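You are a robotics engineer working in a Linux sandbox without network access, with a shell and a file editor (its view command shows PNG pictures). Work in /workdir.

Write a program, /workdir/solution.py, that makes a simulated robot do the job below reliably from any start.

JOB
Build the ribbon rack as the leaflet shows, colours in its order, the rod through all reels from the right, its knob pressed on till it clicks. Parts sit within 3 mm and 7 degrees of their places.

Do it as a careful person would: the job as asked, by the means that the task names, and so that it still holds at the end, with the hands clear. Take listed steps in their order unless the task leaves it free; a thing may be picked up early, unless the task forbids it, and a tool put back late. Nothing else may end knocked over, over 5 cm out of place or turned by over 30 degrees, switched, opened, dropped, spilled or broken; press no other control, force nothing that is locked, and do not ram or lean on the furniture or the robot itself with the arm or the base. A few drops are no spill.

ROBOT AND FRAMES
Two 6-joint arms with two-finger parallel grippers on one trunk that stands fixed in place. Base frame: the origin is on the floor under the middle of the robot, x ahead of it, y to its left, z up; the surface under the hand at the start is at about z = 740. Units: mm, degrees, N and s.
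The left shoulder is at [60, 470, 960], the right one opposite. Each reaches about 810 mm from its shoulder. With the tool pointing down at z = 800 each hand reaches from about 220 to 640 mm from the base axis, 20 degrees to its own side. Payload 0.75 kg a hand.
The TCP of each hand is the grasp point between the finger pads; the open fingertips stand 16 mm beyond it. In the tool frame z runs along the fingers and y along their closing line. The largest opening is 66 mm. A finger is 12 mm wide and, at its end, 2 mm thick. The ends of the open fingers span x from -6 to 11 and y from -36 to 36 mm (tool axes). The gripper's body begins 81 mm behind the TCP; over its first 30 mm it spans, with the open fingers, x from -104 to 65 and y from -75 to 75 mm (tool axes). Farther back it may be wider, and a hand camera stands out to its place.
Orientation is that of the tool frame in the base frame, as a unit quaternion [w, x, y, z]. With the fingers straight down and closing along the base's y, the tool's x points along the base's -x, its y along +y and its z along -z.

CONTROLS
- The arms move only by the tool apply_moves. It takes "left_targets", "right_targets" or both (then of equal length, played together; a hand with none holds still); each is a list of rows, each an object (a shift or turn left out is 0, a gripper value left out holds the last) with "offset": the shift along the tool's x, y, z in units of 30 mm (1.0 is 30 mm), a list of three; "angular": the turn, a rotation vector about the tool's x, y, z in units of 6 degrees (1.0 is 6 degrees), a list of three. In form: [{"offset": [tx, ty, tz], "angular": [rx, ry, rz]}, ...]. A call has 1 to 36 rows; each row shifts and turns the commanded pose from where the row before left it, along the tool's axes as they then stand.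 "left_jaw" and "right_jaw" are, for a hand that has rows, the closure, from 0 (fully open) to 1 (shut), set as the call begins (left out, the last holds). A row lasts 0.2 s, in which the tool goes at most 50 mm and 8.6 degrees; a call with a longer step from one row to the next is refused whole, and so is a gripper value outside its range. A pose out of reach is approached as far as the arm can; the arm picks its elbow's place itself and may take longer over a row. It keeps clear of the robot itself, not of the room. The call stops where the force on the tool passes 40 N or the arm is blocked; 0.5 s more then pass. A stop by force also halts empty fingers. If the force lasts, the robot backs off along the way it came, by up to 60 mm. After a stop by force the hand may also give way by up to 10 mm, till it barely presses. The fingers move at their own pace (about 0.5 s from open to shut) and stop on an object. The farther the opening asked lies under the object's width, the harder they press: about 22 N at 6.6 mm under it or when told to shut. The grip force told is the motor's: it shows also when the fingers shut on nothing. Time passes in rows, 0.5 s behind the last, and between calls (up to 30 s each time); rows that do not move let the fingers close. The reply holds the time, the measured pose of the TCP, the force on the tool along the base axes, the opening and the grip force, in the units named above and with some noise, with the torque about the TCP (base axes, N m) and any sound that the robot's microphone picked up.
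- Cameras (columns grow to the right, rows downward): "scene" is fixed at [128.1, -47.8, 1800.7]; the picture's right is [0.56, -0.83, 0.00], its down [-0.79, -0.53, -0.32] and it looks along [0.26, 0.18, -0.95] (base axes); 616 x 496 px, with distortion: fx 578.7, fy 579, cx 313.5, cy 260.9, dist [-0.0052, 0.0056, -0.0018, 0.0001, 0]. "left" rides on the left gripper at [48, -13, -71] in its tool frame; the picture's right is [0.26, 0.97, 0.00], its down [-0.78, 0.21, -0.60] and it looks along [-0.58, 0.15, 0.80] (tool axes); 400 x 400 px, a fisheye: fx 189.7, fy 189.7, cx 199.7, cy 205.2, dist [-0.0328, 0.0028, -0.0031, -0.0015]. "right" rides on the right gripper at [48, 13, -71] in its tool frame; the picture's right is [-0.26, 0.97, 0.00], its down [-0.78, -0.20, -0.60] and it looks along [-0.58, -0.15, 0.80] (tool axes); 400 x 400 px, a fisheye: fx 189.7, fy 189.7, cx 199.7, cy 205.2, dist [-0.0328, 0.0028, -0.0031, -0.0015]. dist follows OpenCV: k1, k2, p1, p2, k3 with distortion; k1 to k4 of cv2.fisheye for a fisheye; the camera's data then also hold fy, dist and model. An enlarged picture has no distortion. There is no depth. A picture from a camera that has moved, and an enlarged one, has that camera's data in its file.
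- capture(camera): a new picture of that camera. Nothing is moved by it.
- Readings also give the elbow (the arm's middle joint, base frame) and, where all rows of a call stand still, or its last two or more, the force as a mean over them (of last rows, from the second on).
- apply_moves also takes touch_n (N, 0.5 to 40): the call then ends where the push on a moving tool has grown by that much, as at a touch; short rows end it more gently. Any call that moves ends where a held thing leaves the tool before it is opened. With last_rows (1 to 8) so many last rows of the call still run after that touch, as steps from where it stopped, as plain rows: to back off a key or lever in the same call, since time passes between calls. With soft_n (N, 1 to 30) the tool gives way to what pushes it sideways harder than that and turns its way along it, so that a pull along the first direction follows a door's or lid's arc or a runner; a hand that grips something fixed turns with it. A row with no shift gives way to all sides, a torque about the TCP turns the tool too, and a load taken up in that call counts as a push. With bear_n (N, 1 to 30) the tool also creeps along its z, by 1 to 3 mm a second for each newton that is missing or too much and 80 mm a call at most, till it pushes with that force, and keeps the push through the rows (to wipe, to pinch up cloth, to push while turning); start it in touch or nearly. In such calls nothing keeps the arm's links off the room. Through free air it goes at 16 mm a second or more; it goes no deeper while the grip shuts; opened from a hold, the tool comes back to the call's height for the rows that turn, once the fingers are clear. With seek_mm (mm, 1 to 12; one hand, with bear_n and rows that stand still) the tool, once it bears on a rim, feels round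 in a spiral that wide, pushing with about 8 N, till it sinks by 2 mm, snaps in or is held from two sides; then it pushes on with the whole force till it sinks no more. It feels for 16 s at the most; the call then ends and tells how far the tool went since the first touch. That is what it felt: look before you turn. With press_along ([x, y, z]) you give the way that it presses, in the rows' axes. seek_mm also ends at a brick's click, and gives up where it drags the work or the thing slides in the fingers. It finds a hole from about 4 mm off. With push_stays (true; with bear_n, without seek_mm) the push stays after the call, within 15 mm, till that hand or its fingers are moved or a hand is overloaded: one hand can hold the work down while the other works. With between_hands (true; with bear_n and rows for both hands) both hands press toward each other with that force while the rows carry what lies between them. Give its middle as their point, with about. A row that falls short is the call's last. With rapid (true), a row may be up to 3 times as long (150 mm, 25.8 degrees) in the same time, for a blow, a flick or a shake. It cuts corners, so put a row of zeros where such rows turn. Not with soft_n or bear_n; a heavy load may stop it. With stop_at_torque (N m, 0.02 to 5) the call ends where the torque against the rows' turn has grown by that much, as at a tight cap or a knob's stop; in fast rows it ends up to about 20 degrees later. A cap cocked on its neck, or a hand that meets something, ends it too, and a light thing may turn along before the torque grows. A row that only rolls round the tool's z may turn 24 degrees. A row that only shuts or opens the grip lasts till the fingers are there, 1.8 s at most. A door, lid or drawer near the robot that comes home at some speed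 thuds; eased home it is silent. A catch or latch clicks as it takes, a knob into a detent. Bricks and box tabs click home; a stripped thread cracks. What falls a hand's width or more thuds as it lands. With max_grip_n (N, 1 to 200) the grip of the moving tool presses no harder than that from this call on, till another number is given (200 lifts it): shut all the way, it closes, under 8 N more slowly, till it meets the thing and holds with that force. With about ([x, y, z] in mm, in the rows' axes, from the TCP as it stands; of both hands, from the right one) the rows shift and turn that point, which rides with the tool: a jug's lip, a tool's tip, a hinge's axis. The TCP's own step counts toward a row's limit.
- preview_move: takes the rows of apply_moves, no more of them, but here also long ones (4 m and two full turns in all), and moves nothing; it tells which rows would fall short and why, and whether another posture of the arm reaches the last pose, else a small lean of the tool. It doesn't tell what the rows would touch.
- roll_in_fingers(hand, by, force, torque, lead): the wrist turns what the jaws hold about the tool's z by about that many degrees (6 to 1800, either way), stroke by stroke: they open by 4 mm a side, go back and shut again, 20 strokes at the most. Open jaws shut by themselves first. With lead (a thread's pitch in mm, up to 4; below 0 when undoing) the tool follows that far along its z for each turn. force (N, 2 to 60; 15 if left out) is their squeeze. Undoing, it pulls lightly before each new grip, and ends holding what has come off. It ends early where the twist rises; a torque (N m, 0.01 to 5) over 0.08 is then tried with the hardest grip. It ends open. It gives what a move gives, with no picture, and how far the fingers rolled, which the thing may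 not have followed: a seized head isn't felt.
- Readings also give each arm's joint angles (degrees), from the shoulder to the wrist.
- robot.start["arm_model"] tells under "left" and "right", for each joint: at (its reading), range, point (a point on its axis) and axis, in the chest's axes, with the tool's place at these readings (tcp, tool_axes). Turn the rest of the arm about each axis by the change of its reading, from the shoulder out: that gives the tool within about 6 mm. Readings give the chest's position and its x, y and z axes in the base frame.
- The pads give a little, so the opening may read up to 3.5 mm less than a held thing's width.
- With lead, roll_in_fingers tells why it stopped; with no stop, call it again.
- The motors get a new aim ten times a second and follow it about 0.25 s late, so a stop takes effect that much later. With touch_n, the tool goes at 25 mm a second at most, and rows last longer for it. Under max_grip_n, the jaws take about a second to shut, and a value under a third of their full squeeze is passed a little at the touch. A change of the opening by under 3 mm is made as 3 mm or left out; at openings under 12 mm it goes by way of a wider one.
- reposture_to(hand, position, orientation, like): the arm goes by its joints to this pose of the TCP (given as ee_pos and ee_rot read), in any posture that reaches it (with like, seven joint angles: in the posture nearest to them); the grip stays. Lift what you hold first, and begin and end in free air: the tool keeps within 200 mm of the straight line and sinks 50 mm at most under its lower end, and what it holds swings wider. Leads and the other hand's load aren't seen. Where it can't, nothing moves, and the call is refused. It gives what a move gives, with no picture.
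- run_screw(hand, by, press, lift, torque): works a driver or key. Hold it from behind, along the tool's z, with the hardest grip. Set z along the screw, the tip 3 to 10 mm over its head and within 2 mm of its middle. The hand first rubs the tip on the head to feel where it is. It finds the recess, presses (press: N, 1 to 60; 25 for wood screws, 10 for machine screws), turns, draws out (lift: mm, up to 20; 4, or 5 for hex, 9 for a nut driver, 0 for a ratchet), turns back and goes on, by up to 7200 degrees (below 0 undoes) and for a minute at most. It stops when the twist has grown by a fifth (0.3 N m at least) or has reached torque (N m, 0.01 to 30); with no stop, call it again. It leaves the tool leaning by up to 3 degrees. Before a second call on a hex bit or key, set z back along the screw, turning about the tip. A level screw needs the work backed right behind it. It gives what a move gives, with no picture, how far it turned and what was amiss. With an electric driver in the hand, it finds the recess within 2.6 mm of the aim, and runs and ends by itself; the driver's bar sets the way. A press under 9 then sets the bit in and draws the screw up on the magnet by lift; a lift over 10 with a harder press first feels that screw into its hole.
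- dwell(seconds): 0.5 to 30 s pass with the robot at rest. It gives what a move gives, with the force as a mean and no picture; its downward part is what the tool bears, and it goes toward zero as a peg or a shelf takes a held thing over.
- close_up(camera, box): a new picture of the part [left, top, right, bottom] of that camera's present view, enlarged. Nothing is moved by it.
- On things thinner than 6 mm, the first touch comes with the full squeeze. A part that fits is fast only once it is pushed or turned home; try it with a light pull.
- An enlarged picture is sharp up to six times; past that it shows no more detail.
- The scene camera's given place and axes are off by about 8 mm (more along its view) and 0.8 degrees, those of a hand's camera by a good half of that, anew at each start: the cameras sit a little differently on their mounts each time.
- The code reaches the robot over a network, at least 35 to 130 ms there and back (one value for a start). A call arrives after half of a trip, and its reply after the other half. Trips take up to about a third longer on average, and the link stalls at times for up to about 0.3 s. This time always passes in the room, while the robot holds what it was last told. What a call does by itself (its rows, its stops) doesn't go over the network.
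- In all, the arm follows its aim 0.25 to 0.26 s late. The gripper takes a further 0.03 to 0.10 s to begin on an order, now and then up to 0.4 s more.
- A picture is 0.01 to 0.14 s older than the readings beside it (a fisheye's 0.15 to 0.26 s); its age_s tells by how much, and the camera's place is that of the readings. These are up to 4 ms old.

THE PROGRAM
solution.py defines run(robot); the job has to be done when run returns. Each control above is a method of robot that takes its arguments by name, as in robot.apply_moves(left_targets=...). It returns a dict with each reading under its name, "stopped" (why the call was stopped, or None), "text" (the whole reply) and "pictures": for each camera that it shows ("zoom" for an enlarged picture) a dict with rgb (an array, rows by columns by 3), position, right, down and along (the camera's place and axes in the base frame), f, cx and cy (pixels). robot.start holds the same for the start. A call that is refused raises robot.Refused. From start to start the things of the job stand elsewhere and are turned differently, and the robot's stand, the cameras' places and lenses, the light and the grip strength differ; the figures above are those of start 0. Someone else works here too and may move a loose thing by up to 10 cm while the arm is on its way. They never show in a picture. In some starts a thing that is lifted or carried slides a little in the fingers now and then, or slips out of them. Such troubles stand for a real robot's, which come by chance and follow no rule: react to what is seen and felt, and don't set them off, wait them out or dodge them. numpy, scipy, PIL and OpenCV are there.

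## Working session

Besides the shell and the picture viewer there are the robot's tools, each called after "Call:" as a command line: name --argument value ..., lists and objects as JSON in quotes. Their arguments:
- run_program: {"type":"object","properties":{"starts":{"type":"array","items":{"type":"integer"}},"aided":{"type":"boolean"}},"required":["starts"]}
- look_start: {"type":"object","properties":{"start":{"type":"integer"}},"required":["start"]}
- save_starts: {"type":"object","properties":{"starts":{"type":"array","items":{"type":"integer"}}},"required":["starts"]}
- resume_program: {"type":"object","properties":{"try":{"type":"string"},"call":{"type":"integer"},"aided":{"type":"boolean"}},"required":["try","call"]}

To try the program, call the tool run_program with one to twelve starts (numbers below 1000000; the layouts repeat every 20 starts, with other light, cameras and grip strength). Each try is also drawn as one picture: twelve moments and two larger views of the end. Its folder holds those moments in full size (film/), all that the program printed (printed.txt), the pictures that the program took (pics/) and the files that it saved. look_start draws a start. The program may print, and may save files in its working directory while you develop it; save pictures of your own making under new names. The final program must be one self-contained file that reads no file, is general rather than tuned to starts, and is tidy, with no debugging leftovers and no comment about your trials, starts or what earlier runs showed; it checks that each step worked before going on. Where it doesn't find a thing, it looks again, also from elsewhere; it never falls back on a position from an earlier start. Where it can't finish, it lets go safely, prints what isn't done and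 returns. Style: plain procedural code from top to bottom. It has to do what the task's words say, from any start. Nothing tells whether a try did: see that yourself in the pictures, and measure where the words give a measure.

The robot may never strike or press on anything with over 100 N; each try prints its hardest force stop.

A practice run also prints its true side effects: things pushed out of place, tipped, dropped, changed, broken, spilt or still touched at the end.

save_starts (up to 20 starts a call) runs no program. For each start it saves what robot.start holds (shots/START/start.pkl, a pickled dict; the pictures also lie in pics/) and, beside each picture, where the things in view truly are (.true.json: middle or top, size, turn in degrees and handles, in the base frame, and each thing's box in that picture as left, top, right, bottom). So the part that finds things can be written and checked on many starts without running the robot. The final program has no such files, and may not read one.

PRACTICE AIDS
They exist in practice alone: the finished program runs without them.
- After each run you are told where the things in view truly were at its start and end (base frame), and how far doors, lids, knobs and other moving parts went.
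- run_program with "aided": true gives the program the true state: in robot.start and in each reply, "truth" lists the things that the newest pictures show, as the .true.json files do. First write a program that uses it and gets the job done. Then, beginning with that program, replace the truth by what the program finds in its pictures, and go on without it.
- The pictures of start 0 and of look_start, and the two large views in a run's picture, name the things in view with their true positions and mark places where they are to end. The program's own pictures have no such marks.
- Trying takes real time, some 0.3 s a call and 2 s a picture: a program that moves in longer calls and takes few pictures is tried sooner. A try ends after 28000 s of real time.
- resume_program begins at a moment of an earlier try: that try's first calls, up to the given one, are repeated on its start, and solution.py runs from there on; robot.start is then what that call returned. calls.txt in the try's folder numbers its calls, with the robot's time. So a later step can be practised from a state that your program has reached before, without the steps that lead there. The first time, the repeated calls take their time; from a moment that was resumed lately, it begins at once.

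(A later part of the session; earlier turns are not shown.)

```bash
cd /workdir/dev; cat src/handle.py src/site.py src/main.py
```

```text
# ---------------------------------------------------------------- shifting loose parts about

GRIPS = {"end": [grip_at((0, 0, 66), 90, tilt) for tilt in (22, 28, 34, 16, 40, 46, 51)],
         "divider": [grip_at((0, 0, 62), 90, tilt) for tilt in (22, 28, 34, 16, 40, 46)],
         "reel": [grip_at((0, 0, 1), 0, tilt) for tilt in (8, 14, 0, -8)],
         "reel 0": [grip_at((3, 0, 1), 0, tilt) for tilt in (-5, 0, 5, 10)],
         "reel 4": [grip_at((-3, 0, 1), 0, tilt) for tilt in (15, 20, 10)],
         "rod": [grip_at((9, 0, 0), 180, tilt) for tilt in (25, 15, 35)],
         "knob": [turn(EY, -90) @ grip_at((0, 0, 2), 0, tilt) for tilt in (42, 38, 34, 55, 62)],
         "bar": [grip_at((0, 0, 2.5), 0, tilt) for tilt in (15, 25, 5, 35)]}


def fitting_grips(name):
    """The hand that fits a part, and the grips that it can do that with, the best first."""
    return "right" if name in ("rod", "bar") else "left", GRIPS.get(name) or GRIPS[kind_of(name)]


def any_grips(kind):
    """All the ways to hold a part: plates by the rim, or edgewise with the fingertips level with their far face."""
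    if kind in EDGEWISE:
        centre, half = BODIES[kind]["centre"], BODIES[kind]["half"]
        rim = [shift(*centre + (half - 14) * turn(EX, a)[:3, 2]) @ turn(EX, a) @ grip_at((0, 0, 0), yaw, 0)
               for a in range(0, 360, 15) for yaw in (90, -90)]
        y, z = (-42.25, 72.3) if kind == "end" else (0, 44)
        return rim + [grip_at((side * (half[0] - 7.4 * np.cos(np.radians(tilt - 45))), y, z), 90 - 90 * way * side, way * tilt)
                      for tilt in (45, 52, 38, 70, 90) for side in (1, -1) for way in (1, -1)]
    tilts = sorted(np.arange(-180, 180, 7.5) if kind in ("reel", "knob") else (-30, -10, 10, 30), key=lambda tilt: abs(tilt - 15))
    return [grip_at((x, 0, 0), yaw, tilt) @ shift(z=-2.5 * (kind == "bar"))
            for x in {"rod": (-45, 9, -80, -120), "bar": (0, 35, 70)}.get(kind, [0]) for tilt in tilts for yaw in (0, 180)]


def open_spots(w, name, others):
    """Spots of the table, and how good each is for a part: roomy, in easy reach and near."""
    spots = WORKTOP[np.all(WORKTOP[:, :2] % 20 == 0, axis=1) & (map_at(w["table"], WORKTOP) > 20)]
    reach = ARM_REACH - np.min([np.linalg.norm(spots + HAND * EZ - shoulder, axis=1) for shoulder in SHOULDER.values()], axis=0)
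    room = np.array([gap([(BODIES["knob"], pose(spot))], others, 70) for spot in spots])
    return spots, np.minimum(room, np.maximum(2 * reach, 0.4 * reach)) - 0.06 * np.linalg.norm(spots - middle_of(w, name), axis=1)


def free_places(w, name, others):
    """Poses in which a part can lie on the best spots of the table."""
    spots, merits = open_spots(w, name, others)
    body, spots, places = body_of(name), spots[np.argsort(-merits)], []
    for _ in range(14):
        for spot in spots[:1]:
            places += [raised(pose(spot) @ lie, -apply(lie, body["skin"])[:, 2].min()) for lie in stable_lies(kind_of(name), 30)]
            spots = spots[np.linalg.norm(spots - spot, axis=1) > 65]
    return [T for T in places if map_at(w["table"], apply(T, body["skin"])).min() > 0 and gap([(body, T)], others, 15) > 12]


def plan_shift(w, name, others, handy):
    """The first of the fewest moves, each a grip and a place, after which a part lies handy."""
    holder, places = w["parent"][name], free_places(w, name, others)
    holds = [(hand, grip) for grip in any_grips(kind_of(name)) for hand in SIDE if held(w, hand) in (None, name)]
    if holder in SIDE:
        queue = [(holder, inv(w["value"][name]), None, None)]
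    else:
        around = standing(w, (name,))
        options = [(*easiest(hand, name, where(w, name), grip, around), hand, grip) for hand, grip in holds]
        queue = [(hand, grip, twin, None) for score, twin, hand, grip in sorted(options, key=lambda o: -round(o[0] / 3)) if score > 0]
    for hand, grip, twin, first in queue:
        width = span(name, grip)[1]
        reached = [ease(hand, T @ grip, width, others) > 12 for T in places]
        for T in (T for T, ok in zip(places, reached) if ok):
            move_on = first or (hand, grip, twin, T)
            if handy(T):
                return move_on
            usable = [ease(h, T @ g, span(name, g)[1], others) > 12 for h, g in holds]
            queue += [(*hold, None, move_on) for hold, ok in zip(holds, usable) if ok]
            holds = [hold for hold, ok in zip(holds, usable) if not ok]
        places = [T for T, ok in zip(places, reached) if not ok]
    if holder in SIDE:
        raise Trouble("there is no place to put the %s down" % name)
    return None


def plan_drag(w, name, others):
    """A hand, its pose with the closed fingertips on top of a part, and the best free way from there."""
    body, T, middle = body_of(name), where(w, name), middle_of(w, name)
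    rates = body["planes"][:, :3] @ T[2, :3]
    top = middle + EZ * np.min(-(body["planes"] @ [*body["centre"], 1])[rates > 0.01] / rates[rates > 0.01])
    spots, merits = open_spots(w, name, others)
    ways = [(merit + 4 * min(gap([(body, pose(share * way + 4 * EZ) @ T)], others, 0) for share in np.linspace(0.2, 1, 5)), way)
            for way, merit in zip((spots - middle) * [1, 1, 0], merits) if 30 < np.linalg.norm(way) < 160]
    touches = [shift(*top + 5.2 * np.sin(np.radians(tilt)) * EZ) @ tool_turn(yaw, tilt) @ shift(-PINCH[0], 0, -16)
               for tilt in (0, 20, 35, 48, 60) for yaw in range(-180, 180, 20)]
    around = standing(w, (name,))
    touches = [(hand, U) for U in touches for hand in SIDE if not held(w, hand) and ease(hand, U, 0, around) > 12]
    for _, way in sorted(ways, key=lambda option: -option[0]):
        for hand, U in touches:
            if min(ease(hand, pose(share * way) @ U, 0, around) for share in (0.3, 0.6, 1)) > 8:
                return hand, U, way
    raise lost(w, name)


def drag(w, name, others):
    """Draws a part that no hand can grip towards open table. It has to be looked for afterwards."""
    hand, touch, way = plan_drag(w, name, others)
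    touch = inv(where(w, name)) @ touch
    ready(w, hand)
    travel(w, hand, above(where(w, name) @ touch, 45), 30)
    expect(w, hand, corners_of(w, name), [name], 0.2)
    move(w, hand, [raised(where(w, name) @ touch, 12)], 40, 0)
    settle(w, hand, raised(where(w, name) @ touch, 12), shift(), (2, 2, 3), degrees=3)
    pressed, trouble = raised(where(w, name) @ touch, -7), lost(w, name)
    move(w, hand, [pressed, pose(way) @ pressed], 30)
    raise trouble


def put_down(w, hand, T):
    name = held(w, hand)
    travel(w, hand, raised(carrying(w, hand, T), 25))
    check_grip(w, hand)
    see_held(w, hand, snap(w, hand, corners_of(w, name), 0.1), name)
    move(w, hand, [raised(carrying(w, hand, T), 7)], 30)
    settle(w, hand, raised(carrying(w, hand, T), 7), shift(), (4, 4, 3), degrees=1)
    move(w, hand, [raised(carrying(w, hand, T), -1.5)], 20)
    release(w, hand, T)
    move(w, hand, [above(where(w, hand), 45)])
    expect(w, hand, corners_of(w, name), [name], 0.15)


def shift_part(w, name, taken=()):
    """Puts a part down elsewhere or another way up, or drags it, on its way to lying handy for the hand that fits it."""
    fitter, grips = fitting_grips(name)
    others = standing(w, (name,)) + list(taken)
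    plan = plan_shift(w, name, others, lambda T: any(easiest(fitter, name, T, grip, others)[0] > 15 for grip in grips))
    hand, grip, twin, T = plan or drag(w, name, others)
    if held(w, hand) != name:
        ready(w, hand)
        grasp(w, hand, name, grip, (1.5, 0.8, 0.8), twin)
        move(w, hand, [raised(where(w, hand), 30)], 40)
    put_down(w, hand, T)


# ---------------------------------------------------------------- a place to build in

# The poses that a hand has to reach over the rack, each with others that would do instead.
RACK_WORK = [("left", [grip_at((x, 0, z), 90, tilt) for tilt in (33, 50)]) for x in END_X for z in (80, 120)]
RACK_WORK += [("left", [shift(x, ROD_Y, 122) @ turn(EX, roll) @ grip_at((0, 0, 0), 0, tilt) for roll in (15, 30)])
              for x, tilt in ((62, 15), (0, 10), (-62, 0))]
RACK_WORK += [("right", [shift(x, ROD_Y, 65) @ turn(EX, roll) @ grip_at((0, 0, 0), 180, 25) for roll in (0, -20)]) for x in (95, 300)]
RACK_WORK += [("left", [grip_at((-110, ROD_Y, 80), 180, -50)]), ("right", [grip_at((0, NOTCH_Y, 120), 180, 20)])]


def leeway(hand, T):
    """How many mm a hand has to spare at a pose: in its reach, and before it or its sight meets the robot itself."""
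    room = room_at(hand, T)
    return room if room < 0 else min(room, 3 * gap(gripper(T, 42), ROBOT, 20) - 30, 15 + gap([(SIGHT, T)], ROBOT, 15))


def flat_pose(x, y, yaw):
    return shift(x, y, TABLE) @ turn(EZ, yaw)


def choose_site(w):
    """A pose for the base where both hands can work on it, clear of the small parts if that can be had."""
    now = where(w, "base")
    grid = np.array([(now[0, 3], now[1, 3], yaw_of(now))] + [
        (x, y, yaw) for x in range(270, 500, 10) for y in range(-140, 150, 10) for yaw in range(-135, -65, 5)])
    c, s = np.cos(np.radians(grid[:, 2:])), np.sin(np.radians(grid[:, 2:]))

    def placed(points):
        points = np.asarray(points, float)
        return np.stack([grid[:, :1] + c * points[:, 0] - s * points[:, 1],
                         grid[:, 1:2] + s * points[:, 0] + c * points[:, 1], TABLE + points[:, 2] + 0 * c], axis=2)

    def distance(name, xs, ys):
        points = apply(where(w, name), body_of(name)["skin"][::3])
        dx, dy = points[:, 0] - grid[:, :1], points[:, 1] - grid[:, 1:2]
        x, y = c * dx + s * dy, c * dy - s * dx
        return np.maximum(np.maximum(xs[0] - x, x - xs[1]), np.maximum(ys[0] - y, y - ys[1])).min(axis=1)

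    def least(rooms):
        return np.min([np.max([np.minimum(room, most) for room, most in zip(ways, (28, 9))], axis=0) for ways in rooms], axis=0)

    room = least([ARM_REACH - np.linalg.norm(placed([apply(T, -HAND * EZ) for T in poses]) - SHOULDER[hand], axis=2).T
                  for hand, poses in RACK_WORK])
    free = np.min([distance(name, (-100, 100), (-58, 58)) for name in ("stand", "cradle", "rest", "rod", "leaflet")], axis=0)
    loose = {name: distance(name, (-100, 100), (-58, 58)) < 20 for name in ("knob", "bar")}
    inside = map_at(w["table"], placed(level_frame((-100, 100), (-58, 58), 0))).min(axis=1)
    lever = np.abs((grid[:, :2] - SHOULDER["left"][:2]) * np.hstack([s, -c])).sum(axis=1)
    score = 0.5 * np.minimum(free, 30) - 4 * np.maximum(15 - free, 0) - 20 * np.maximum(10 - free, 0) - 10 * loose["knob"] - 14 * loose["bar"]
    score -= 30 * (inside == 0) + 0.15 * np.maximum(lever - 480, 0) + 0.01 * np.linalg.norm(grid[:, :2] - now[:2, 3], axis=1)
    score[0] += 10 + 10 * loose["knob"][0] + 14 * loose["bar"][0]
    worth, best = lambda room: room - 3 * np.maximum(9 - room, 0), (-np.inf, 0)
    for k in np.argsort(-score - worth(room)):
        if score[k] + worth(room[k]) < best[0]:
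            break
        left = least([[leeway(hand, flat_pose(*grid[k]) @ T) for T in poses] for hand, poses in RACK_WORK])
        best = max(best, (score[k] + worth(left), k))
    return flat_pose(*grid[best[1]])


def remaining(T, site):
    return np.linalg.norm(T[:2, 3] - site[:2, 3]) + abs(wrap(yaw_of(T) - yaw_of(site)))


def base_way(w, hand, grip, site, others):
    """The poses through which a grip slides the base as near to its site as it can."""
    now = where(w, "base")
    start, end = np.array([*now[:2, 3], yaw_of(now)]), np.array([*site[:2, 3], yaw_of(site)])
    end[2] = start[2] + wrap(end[2] - start[2])
    spins = (0, -360 * np.sign(end[2] - start[2])) if abs(end[2] - start[2]) > 120 else (0,)
    asides = sorted(((dx, dy) for dx in (0, -30, 30, -60, 60) for dy in (0, -35, 35, -70, -105)), key=np.linalg.norm)
    ways = [[end]] + [[(*end[:2] + aside, start[2]), (*end[:2] + aside, end[2] + spin), end + (0, 0, spin)]
                      for aside in asides for spin in spins]
    near, best = min(gap([(BODIES["base"], T)], others, 13) - 1 for T in (now, site)), [now]
    for way in ways:
        stops, poses = np.array([start] + way), []
        for a, b in zip(stops, stops[1:]):
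            n = int(max(np.linalg.norm(b[:2] - a[:2]) / 10, abs(b[2] - a[2]) / 5)) + 1
            poses += [flat_pose(*(a + (b - a) * k / n)) for k in range(1, n + 1)]
        for k, T in enumerate(poses):
            if room_at(hand, T @ grip) < 4 or gap([(BODIES["base"], T)] + gripper(T @ grip, 42), others, 13) < near:
                break
            if remaining(T, site) < remaining(best[-1], site):
                best = poses[:k + 1]
        if remaining(best[-1], site) < 1:
            break
    return best


def plan_base_move(w, site, but=()):
    """How far from the site the base is left, the hand, its grip across a pair of ribs, and the way."""
    now, others, plans = where(w, "base"), standing(w, ("base",) + but), []
    for x in (0, 31, -31, 62, -62):
        for tilt in (10, 20, 0, -10, 30, -20, 38, -30):
            for hand in SIDE:
                for yaw in (0, 180):
                    height = BASE_TOP + 5.2 * abs(np.sin(np.radians(tilt)))
                    grip = shift(x, ROD_Y, height) @ tool_turn(yaw, tilt) @ shift(-PINCH[0], 0, -16)
                    if min(room_at(hand, raised(now @ grip, z)) for z in (0, 45)) > 8 and gap(gripper(now @ grip, 58), others) > 10:
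                        poses = base_way(w, hand, grip, site, others)
                        plans.append((remaining(poses[-1], site), hand, grip, poses))
                        if plans[-1][0] < 1:
                            return plans[-1]
        if len(plans) > 5:
            break
    return min(plans, key=lambda plan: plan[0], default=(np.inf, None, None, None))


def slide_base(w, hand, grip, poses):
    """The base is too heavy to be carried far out, so the hand only takes some of its weight."""
    grasp(w, hand, "base", raised(grip, -0.5), (3, 2, 1))
    grip = inv(w["value"]["base"])
    follow(w, hand, [raised(T, 8) @ grip for T in [where(w, "base")] + poses + poses[-1:]])
    check_grip(w, hand)
    move(w, hand, [poses[-1] @ grip], 30)
    release(w, hand, flat_pose(*where(w, "base")[:2, 3], yaw_of(where(w, "base"))))
    move(w, hand, [lifted(hand, where(w, hand), 70)], 100, 66)
    expect(w, hand, corners_of(w, "base"), ["base"], 0.12)


def lay_base(w):
    """Brings the base to where both hands reach it, with its front towards the robot."""
    for _ in range(10):
        site = choose_site(w)
        far = remaining(where(w, "base"), site)
        if far < 9:
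            return
        left, hand, grip, poses = plan_base_move(w, site)
        if left > max(far / 3, 10):
            left, hand, grip, poses = plan_base_move(w, site, ("knob", "bar"))
        if left > far - 5:
            print("No hand can bring the base to a better place.")
            return
        swept = [(BODIES["base"], T) for T in poses[::3] + [poses[-1], site]]
        in_way = [name for name in SEAT if w["parent"][name] in SIDE]
        in_way += [name for name in ("knob", "bar") if gap([(body_of(name), where(w, name))], swept) < 10]
        if in_way:
            shift_part(w, in_way[0], swept)
        elif ready(w, hand):
            slide_base(w, hand, grip, poses)
    raise Trouble("the base did not get to its place")


# ---------------------------------------------------------------- the job

def back_off(w, hand):
    """Frees a hand from whatever it was doing when a step failed."""
    anchor(w, hand)
    check_grip(w, hand)
    name = held(w, hand)
    if name == "base":
        release(w, hand, where(w, name))
        lost(w, name)
    elif name == "rod" and threaded(w):
        if rod_tip(w)[0] > -88:
            pull_rod(w)
        else:
            release(w, hand)
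    elif name == "knob" and np.linalg.norm((between(w, "base", name) - SEAT[name])[:3, 3]) < 20:
        move(w, hand, [carrying(w, hand, where(w, name) @ shift(-22))], 20)
    if where(w, hand)[2, 3] < TABLE + 140:
        goal = drawn_in(hand, above(where(w, hand), 50))
        move(w, hand, [goal if room_at(hand, goal) > 0 else lifted(hand, where(w, hand), 50)], 40,
             None if held(w, hand) else opening(w, hand) + 10)


def regroup(w):
    """Backs both hands off and finds what is lost. A base that is still empty may be put right again."""
    for hand in SIDE:
        back_off(w, hand)
    while w["lost"]:
        find(w, w["lost"][0])
        w["lost"].pop(0)
    if "table" in w and "base" not in w["parent"].values():
        lay_base(w)


def lay_aside(w, hand):
    if held(w, hand):
        put_down(w, hand, plan_shift(w, held(w, hand), standing(w), lambda T: True)[3])


STEPS = ([("finding the parts", survey), ("laying the base", lay_base)]
         + [("setting in the " + name, seat_plate, name) for name in ("end 1", "end 0", *("divider %d" % k for k in range(4)))]
         + [("setting in the " + name, seat_reel, name) for name in REELS]
         + [("threading the rod", thread_rod, "rod"), ("pressing the knob on", press_knob, "knob"),
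            ("centring the rod", centre_rod), ("laying the bar", lay_bar, "bar"), ("taking the hands away", stand_clear)])


def carry_out(w, what, step, *names):
    """Does a step, and begins it again after a trouble. Tells whether it got done."""
    for attempt in range(10):
        try:
            if attempt or not w["aim"]:
                regroup(w)
            step(w, *names)
            return True
        except (Trouble, w["robot"].Refused) as trouble:
            print("Trouble while %s: %s" % (what, trouble))
    return False


def run(robot):
    w, steps = new_world(robot), list(STEPS)
    while steps and carry_out(w, *steps[0]):
        steps.pop(0)
    if not steps:
        print("The rack is built.")
        return
    for hand in SIDE:
        for action in (back_off, lay_aside, park):
            try:
                action(w, hand)
            except (Trouble, robot.Refused) as trouble:
                print("Trouble while letting go:", trouble)
    print("Not done: " + ", ".join(step[0] for step in steps) + ".")
```

```bash
cd /workdir/dev; cat src/steps.py
```

```text
# ---------------------------------------------------------------- putting the parts in

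def in_rack(w, hand, T):
    """The tool pose at which the part in a hand has the pose T in the rack."""
    return carrying(w, hand, where(w, "base") @ T)


def take(w, name, goals, limits=(1.5, 1.2, 1.5)):
    """Lifts a part with the grip that suits it best where it lies and in one of its poses in the rack.
    A part that lies awkwardly is turned first."""
    hand, grips = fitting_grips(name)
    if held(w, hand) == name and min(np.linalg.norm(six(w["value"][name] @ grip) * np.repeat([1, 40], 3)) for grip in grips) < 20:
        return
    for _ in range(4):
        if w["parent"][name] not in SIDE:
            ready(w, hand)
            others, options = standing(w, (name,)), []
            for k, grip in enumerate(grips):
                taking, twin = easiest(hand, name, where(w, name), grip, others)
                placing = max(min(ease(hand, T, span(name, grip)[1], others), 8 + leeway(hand, T))
                              for T in where(w, "base") @ np.array(goals) @ grip)
                if taking > (-10 if w["parent"][name] else 2):
                    options.append((min(taking, placing) - 0.05 * k, grip, twin))
            if options:
                _, grip, twin = max(options, key=lambda option: option[0])
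                anchor(w, hand)
                grasp(w, hand, name, grip, limits, twin)
                move(w, hand, [raised(where(w, hand), 30)], 40)
                check_grip(w, hand)
                return
        shift_part(w, name)
    raise Trouble("the %s hand cannot get at the %s" % (hand, name))


def rolled(w, hand, seat, approach):
    """The seat of the round part in a hand, rolled so that the hand comes from above, as far as it
    has room there and where it approaches from."""
    def worth(T):
        _, back, down = (T @ inv(w["value"][held(w, hand)]))[:3, 2] * [1, 1, -1]
        room = min(leeway(hand, in_rack(w, hand, U)) for U in (T, shift(*approach) @ T))
        return min(room, 15) - 20 * abs(np.arctan2(back, down))

    return max((seat @ turn(EX, a) for a in range(-180, 180, 4)), key=worth)


def see_work(w, hand, corners, names=(), camera=None):
    """Looks at a part of the rack, and at how the part in the hand stands to it."""
    check_grip(w, hand)
    name, camera = held(w, hand), camera or hand
    view = expect(w, camera, apply(where(w, "base"), corners), ["base"], 0.06)
    see_held(w, camera, view, name)
    for other in names:
        observe(w, camera, view, other)


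def line_up(w, hand, T, point, limits, degrees=1.2):
    """Brings a point of the part in a hand to where it is when the part has the pose T in the rack."""
    return settle(w, hand, in_rack(w, hand, T), where(w, "base"), limits, apply(w["value"][held(w, hand)], point), degrees)


def check_seat(w, hand, name, spread, corners):
    """Looks at a part that was let go, and returns how it stands to its seat."""
    jostle(w, "base")
    hang(w, name, "base", w["value"][name], spread)
    expect(w, hand, apply(where(w, "base"), corners), ["base", name])
    return inv(SEAT[name]) @ w["value"][name]


def seat_plate(w, name):
    """Sets an end or a divider in its slot: the front corner goes in first and finds the slot's end."""
    hand, seat = "left", SEAT[name]
    half, lean = (46, 4) if kind_of(name) == "end" else (30, 6)
    corner, foot = -half * EY, np.array([-half * EY, half * EY])
    region = box_corners(seat[0, 3] + np.array([-45, 45]), (-58, 50), (0, 75))

    def leaning(back, depth, degrees=lean):
        return seat @ shift(0, back - half, BASE_TOP - SLOT_FLOOR - depth) @ turn(EX, degrees) @ shift(y=half)

    take(w, name, [leaning(3, 0)], (2, 1, 2))
    travel(w, hand, in_rack(w, hand, leaning(3, -30)))
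    for push in (1.5, 3.5, 5.5, 2.5):
        see_work(w, hand, region)
        move(w, hand, [in_rack(w, hand, leaning(3, -6))], 40)
        see_work(w, hand, region)
        line_up(w, hand, leaning(3, -5), corner, (0.6, 1.5, 3))
        move(w, hand, [in_rack(w, hand, T) for T in (
            leaning(3, 5), leaning(-push, 5.5), leaning(0.5 - push, 8, 0), leaning(0.75 - push / 2, 11.5, 0))], 20)
        jostle(w, "base")
        loosen(w, name, 3 * slip_of(w, name))
        see_work(w, hand, region)
        if apply(between(w, "base", name), foot)[:, 2].max() < SLOT_FLOOR + 4.5:
            break
        move(w, hand, [raised(where(w, hand), 25)], 40)
    else:
        raise Trouble("the %s does not go into its slot" % name)
    release(w, hand)
    move(w, hand, [raised(where(w, hand), 40), drawn_in(hand, where(w, "base") @ shift(20, 0, 45) @ between(w, "base", hand))])
    w["value"][name] = seat
    off = check_seat(w, hand, name, spread_of([0.3, 0.7, 2], [3, 1.5, 0.4]), region)
    if apply(off, foot)[:, 2].max() > 2.5:
        raise Trouble("the %s is not down in its slot" % name)


def seat_reel(w, name):
    """Lowers a reel, held across its width, between its two plates."""
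    hand, seat = "left", SEAT[name]
    x = seat[0, 3]
    plates = [n for n in SEAT if kind_of(n) in ("end", "divider") and abs(SEAT[n][0, 3] - x) < 20]
    region = box_corners((x - 45, x + 45), (-58, 58), (0, 110))
    take(w, name, [seat @ turn(EX, a) for a in range(-20, 21, 10)], (1.5, 1, 1.5))
    seat = rolled(w, hand, seat, (0, 0, 85))
    travel(w, hand, in_rack(w, hand, raised(seat, 85)))
    for _ in range(4):
        see_work(w, hand, region, plates)
        move(w, hand, [in_rack(w, hand, raised(seat, 70))], 40)
        see_work(w, hand, region, plates)
        faces = [apply(w["value"][n], [body_of(n)["half"][0] * np.sign(x - SEAT[n][0, 3]), 0, 73])[0] for n in plates]
        midway = shift(np.mean(faces) - x) @ seat
        line_up(w, hand, raised(midway, 69), -29 * seat[2, :3], (0.6, 2, 4))
        move(w, hand, [in_rack(w, hand, raised(midway, 50))], 25)
        see_work(w, hand, region)
        if between(w, "base", name)[2, 3] < REEL_Z + 55:
            break
        move(w, hand, [raised(where(w, hand), 22)], 40)
    else:
        raise Trouble("the %s does not go between its plates" % name)
    move(w, hand, [in_rack(w, hand, raised(seat, 25))], 30)
    move(w, hand, [in_rack(w, hand, raised(seat, -0.5))], 30)
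    release(w, hand)
    move(w, hand, [where(w, hand) @ shift(z=-15), lifted(hand, where(w, hand) @ shift(z=-15), 45)])
    w["value"][name] = SEAT[name]
    off = check_seat(w, hand, name, spread_of([1, 1.5, 2], [0.01, 1.5, 1.5]), region)
    if np.any(np.array([abs(off[0, 3]), abs(off[1, 3]), off[2, 3]]) > (4, 3, 3)):
        raise Trouble("the %s does not sit on its ribs" % name)


def rattle(w):
    """Allows for the rack having been touched: the ends lean in their slots, and the base slides."""
    jostle(w, "base")
    for name in ("end 0", "end 1"):
        loosen(w, name, spread_of([0.2, 0.2, 0.1], [0.05, 2, 0.1]))


ROD_TIP = -ROD_LENGTH * EX


def rod_tip(w):
    return apply(between(w, "base", "rod"), ROD_TIP)


def threaded(w):
    """Whether the rod's tip is in the rack or through it."""
    x, y, z = rod_tip(w)
    return -125 < x < 92 and np.hypot(y - ROD_Y, z - ROD_Z) < 14 and between(w, "base", "rod")[0, 0] > 0.9


def hold_rod(w):
    """Takes hold of the head of the rod, which is in the rack."""
    if held(w, "right") != "rod":
        ready(w, "right")
        grip = GRIPS["rod"][0]
        grasp(w, "right", "rod", grip, twin=easiest("right", "rod", where(w, "rod"), grip, standing(w, ("rod",)))[1])


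def pull_rod(w):
    """Draws the rod straight out of the rack."""
    hold_rod(w)
    move(w, "right", [carrying(w, "right", where(w, "rod") @ shift(112 - rod_tip(w)[0]))], 25)
    jostle(w, "base", 6, 2)


def draw_rod(w, mm):
    """Moves the rod, which is in the rack, to the right."""
    base = where(w, "base")
    settle(w, "right", pose(mm * base[:3, 0]) @ where(w, "right"), base, (0.5, 3, 3), degrees=3, tries=5)


def thread_rod(w, name):
    """Holds the rod by its head and feeds it through the rack from the right, a bay at a time."""
    hand = "right"
    if threaded(w):
        pull_rod(w)
    take(w, name, [SEAT[name] @ turn(EX, a) for a in (0, 15, -15)])
    seat = rolled(w, hand, SEAT[name], (215, 0, 10))

    def tip_at(x, dy=0.0, dz=0.0):
        return shift(x + ROD_LENGTH - seat[0, 3], dy, dz) @ seat

    def see_tip():
        rattle(w)
        see_work(w, hand, box_corners((0, rod_tip(w)[0] + 150), (-58, 58), (0, 84)), ["end 1"], "left")

    def feed(x, dy, dz):
        move(w, hand, [in_rack(w, hand, tip_at(x, dy, dz))], 20)
        see_tip()
        return rod_tip(w)[0] < x + 6

    travel(w, hand, in_rack(w, hand, tip_at(115, 0, 10)))
    base = where(w, "base")
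    mouth, entering = apply(base, (95, ROD_Y, ROD_Z)), gripper(in_rack(w, hand, tip_at(65)), 42)
    watch(w, "left", mouth, base[:3, :3] @ [-0.3, -0.1, -1], entering)
    see_tip()
    move(w, hand, [in_rack(w, hand, tip_at(93))], 30)
    see_tip()
    watch(w, "left", mouth, base[:3, :3] @ [-0.3, 1, -0.5], entering)
    for dy, dz in ((0, 0), (0, -2), (0, 2.5), (2.5, -1), (-2.5, -1), (0, -4)):
        see_tip()
        line_up(w, hand, tip_at(91, dy, dz), ROD_TIP, (3, 1, 1), 0.8)
        if feed(72, dy, dz) and feed(57, 0, min(dz, 0) - 0.5):
            break
        move(w, hand, [in_rack(w, hand, tip_at(93))], 30)
    else:
        raise Trouble("the rod does not find the first hole")
    watch(w, "left", apply(base, (-95, ROD_Y, ROD_Z)), base[:3, :3] @ [0.3, 1, -0.7])
    expect(w, "left", corners_of(w, "base"), ["base"])
    drift = np.zeros(2)
    for x in (31, 0, -31, -62, -100):
        for aside in ((0, 0.5), (0, 2.5), (2, 1), (-2, 1), (0, -2)):
            move(w, hand, [in_rack(w, hand, tip_at(x, *(aside - drift)))], 20)
            jostle(w, "base", 3, 1)
            expect(w, "left", corners_of(w, "base"), ["base"])
            if rod_tip(w)[0] < x + 7:
                drift += 0.7 * ((between(w, "base", name) - seat)[1:3, 3] - aside)
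                break
            move(w, hand, [in_rack(w, hand, tip_at(rod_tip(w)[0] + 10))], 20)
        else:
            raise Trouble("the rod does not get through")
    for _ in range(4):
        rattle(w)
        check_grip(w, hand)
        loosen(w, name, spread_of([2.5, 0.4, 0.4], 0.2))
        seen = look(w, "left", apply(where(w, "base"), box_corners((-110, -30), (-58, 58), (0, 84))), ["base", "end 0", name])
        short = (between(w, "base", name) - seat)[0, 3] if seen[-1] else 4
        if short < 1.5:
            return
        draw_rod(w, -0.5 - short)
    raise Trouble("the rod is not home")


STIFFNESS = np.array([1.35, 4.3, 4.1, 1.15, 2.1, 0.2])
MOST_LEAD = np.radians(7.1)


def squeeze(w, pushes, bias):
    """One step of pressing: each hand is kept at a pose and leads it by as much as its force takes.
    Tells whether the arms could press harder."""
    aims, spare = {}, True
    for hand, (goal, force) in pushes.items():
        q = reading_for(w, hand, goal)
        T, points, axes = chain(hand, q)
        lead = np.radians(np.cross(axes, apply(T, PINCH) - points) @ force / 1000 / STIFFNESS)
        bias[hand] = bias[hand] + 0.5 * (q - w["joints"][hand])
        share = min(1, MOST_LEAD / np.abs(lead + bias[hand] + q - w["joints"][hand]).max())
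        aims[hand] = [q + lead_of(hand, q)[0] + share * lead + bias[hand]] * 3
        spare = spare and share > 0.85
    try:
        command(w, aims)
    except Trouble:
        return False
    return spare


def press_knob(w, name):
    """Sets the knob on the rod's tip and presses it home against the right hand, which holds the rod's head."""
    hand = "left"
    region = box_corners((-130, -30), (-58, 58), (0, 84))
    if w["parent"][name] == "rod":
        return
    take(w, name, [SEAT[name] @ R for R in ROLLS])
    hold_rod(w)
    seat = rolled(w, hand, SEAT[name], (-35, 0, 15))
    travel(w, hand, in_rack(w, hand, shift(-35, 0, 15) @ seat))
    for x in (-26, -19):
        see_work(w, hand, region, ["end 0", "rod"])
        move(w, hand, [in_rack(w, hand, shift(x) @ seat)], 30)
    see_work(w, hand, region, ["end 0", "rod"])
    line_up(w, hand, shift(-19) @ seat, 10 * EX, (2.5, 0.9, 0.9))
    move(w, hand, [in_rack(w, hand, shift(-2) @ seat)], 15)
    rattle(w)
    see_work(w, hand, region, ["end 0"])
    axis, holding = where(w, "base")[:3, 0], where(w, "right")
    bias, w["clicked"] = {h: np.zeros(6) for h in SIDE}, False
    for force in range(2, 29, 2):
        along = between(w, "base", name)[0, 3] - seat[0, 3]
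        pushes = {hand: (in_rack(w, hand, shift(along) @ seat), force * axis), "right": (holding, -force * axis)}
        if not squeeze(w, pushes, bias) or w["clicked"]:
            break
    if w["clicked"]:
        hang(w, name, "rod", inv(SEAT["rod"]) @ SEAT[name], spread_of([0.2, 0.5, 0.5], [0.01, 1, 1]))
    command(w, {h: led(w, h, [w["joints"][h]] * 3) for h in SIDE})
    if held(w, hand):
        raise Trouble("the knob does not click home")
    set_jaw(w, hand, SPANS[name][1])
    move(w, hand, [where(w, hand) @ shift(z=-30)])


def offsets_along_rod(w):
    """Looks how far the knob and each of the reels are to the right of their places."""
    jostle(w, "base", 2, 0.7)
    rattle(w)
    for name in REELS:
        hang(w, name, "base", SEAT[name], spread_of([2, 0.7, 0.7], [0.01, 1.5, 1.5]))
    loosen(w, "rod", spread_of([1, 0.3, 0.3], 0.2))
    region = apply(where(w, "base"), box_corners((-110, 100), (-58, 58), (0, 84)))
    if not all(look(w, "left", region, ["base", "end 0", "knob", "end 1"] + REELS)[:3]):
        raise Trouble("the camera does not show the knob on the rack")
    return np.array([(between(w, "base", name) - SEAT[name])[0, 3] for name in ["knob"] + REELS])


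def centre_rod(w):
    """The rod drags the reels and tips the plates. It is run to the left stop, where all lie the same
    way, and then drawn back to the middle."""
    hold_rod(w)
    base = where(w, "base")
    watch(w, "left", apply(base, (-30, ROD_Y, ROD_Z)), base[:3, :3] @ [0.1, 1, -1.5])
    draw_rod(w, min(-0.6, -3.8 - offsets_along_rod(w)[0]))
    for _ in range(4):
        off = offsets_along_rod(w).mean()
        if abs(off) < 0.7:
            break
        draw_rod(w, -0.9 * off)
    release(w, "right")
    move(w, "right", [where(w, "right") @ shift(z=-30)])
    if abs(offsets_along_rod(w).mean()) > 1.6:
        raise Trouble("the rod does not rest in the middle")


def lay_bar(w, name):
    """Lays the guide bar in the notches of the two ends."""
    hand = "right"
    region = box_corners((-100, 100), (-58, 20), (0, 100))
    seats = [SEAT[name] @ F for F in FLIPS]

    def see_bar():
        for camera in ("right", "left"):
            see_work(w, hand, region, ["end 0", "end 1"], camera)

    take(w, name, seats, (3, 1.2, 1.5))
    seat = max(seats, key=lambda T: room_at(hand, in_rack(w, hand, T)))
    travel(w, hand, in_rack(w, hand, raised(seat, 35)))
    base = where(w, "base")
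    watch(w, "left", apply(base, (-70, NOTCH_Y, 75)), base[:3, :3] @ [0.2, 1, -0.6], gripper(in_rack(w, hand, seat), 25), (170, 200))
    for _ in range(4):
        see_bar()
        move(w, hand, [in_rack(w, hand, raised(seat, 18))], 30)
        see_bar()
        line_up(w, hand, raised(seat, 18), np.zeros(3), (0.8, 0.7, 3), 0.8)
        move(w, hand, [in_rack(w, hand, raised(seat, 2))], 20)
        see_bar()
        if apply(between(w, "base", name), [80 * EX, -80 * EX])[:, 2].max() < seat[2, 3] + 7:
            break
        move(w, hand, [raised(where(w, hand), 25)], 40)
    else:
        raise Trouble("the bar does not go into its notches")
    line_up(w, hand, raised(seat, 0.5), np.zeros(3), (0.6, 3, 1.5), 3)
    release(w, hand)
    move(w, hand, [lifted(hand, where(w, hand), 50)])
    w["value"][name] = seat
    off = check_seat(w, "left", name, spread_of([2, 1, 2], [1, 1, 0.5]), region)
    if abs(off[0, 3]) > 2.2 or apply(off, [80 * EX, -80 * EX])[:, 2].max() > 3:
        raise Trouble("the bar does not lie in its place")
```

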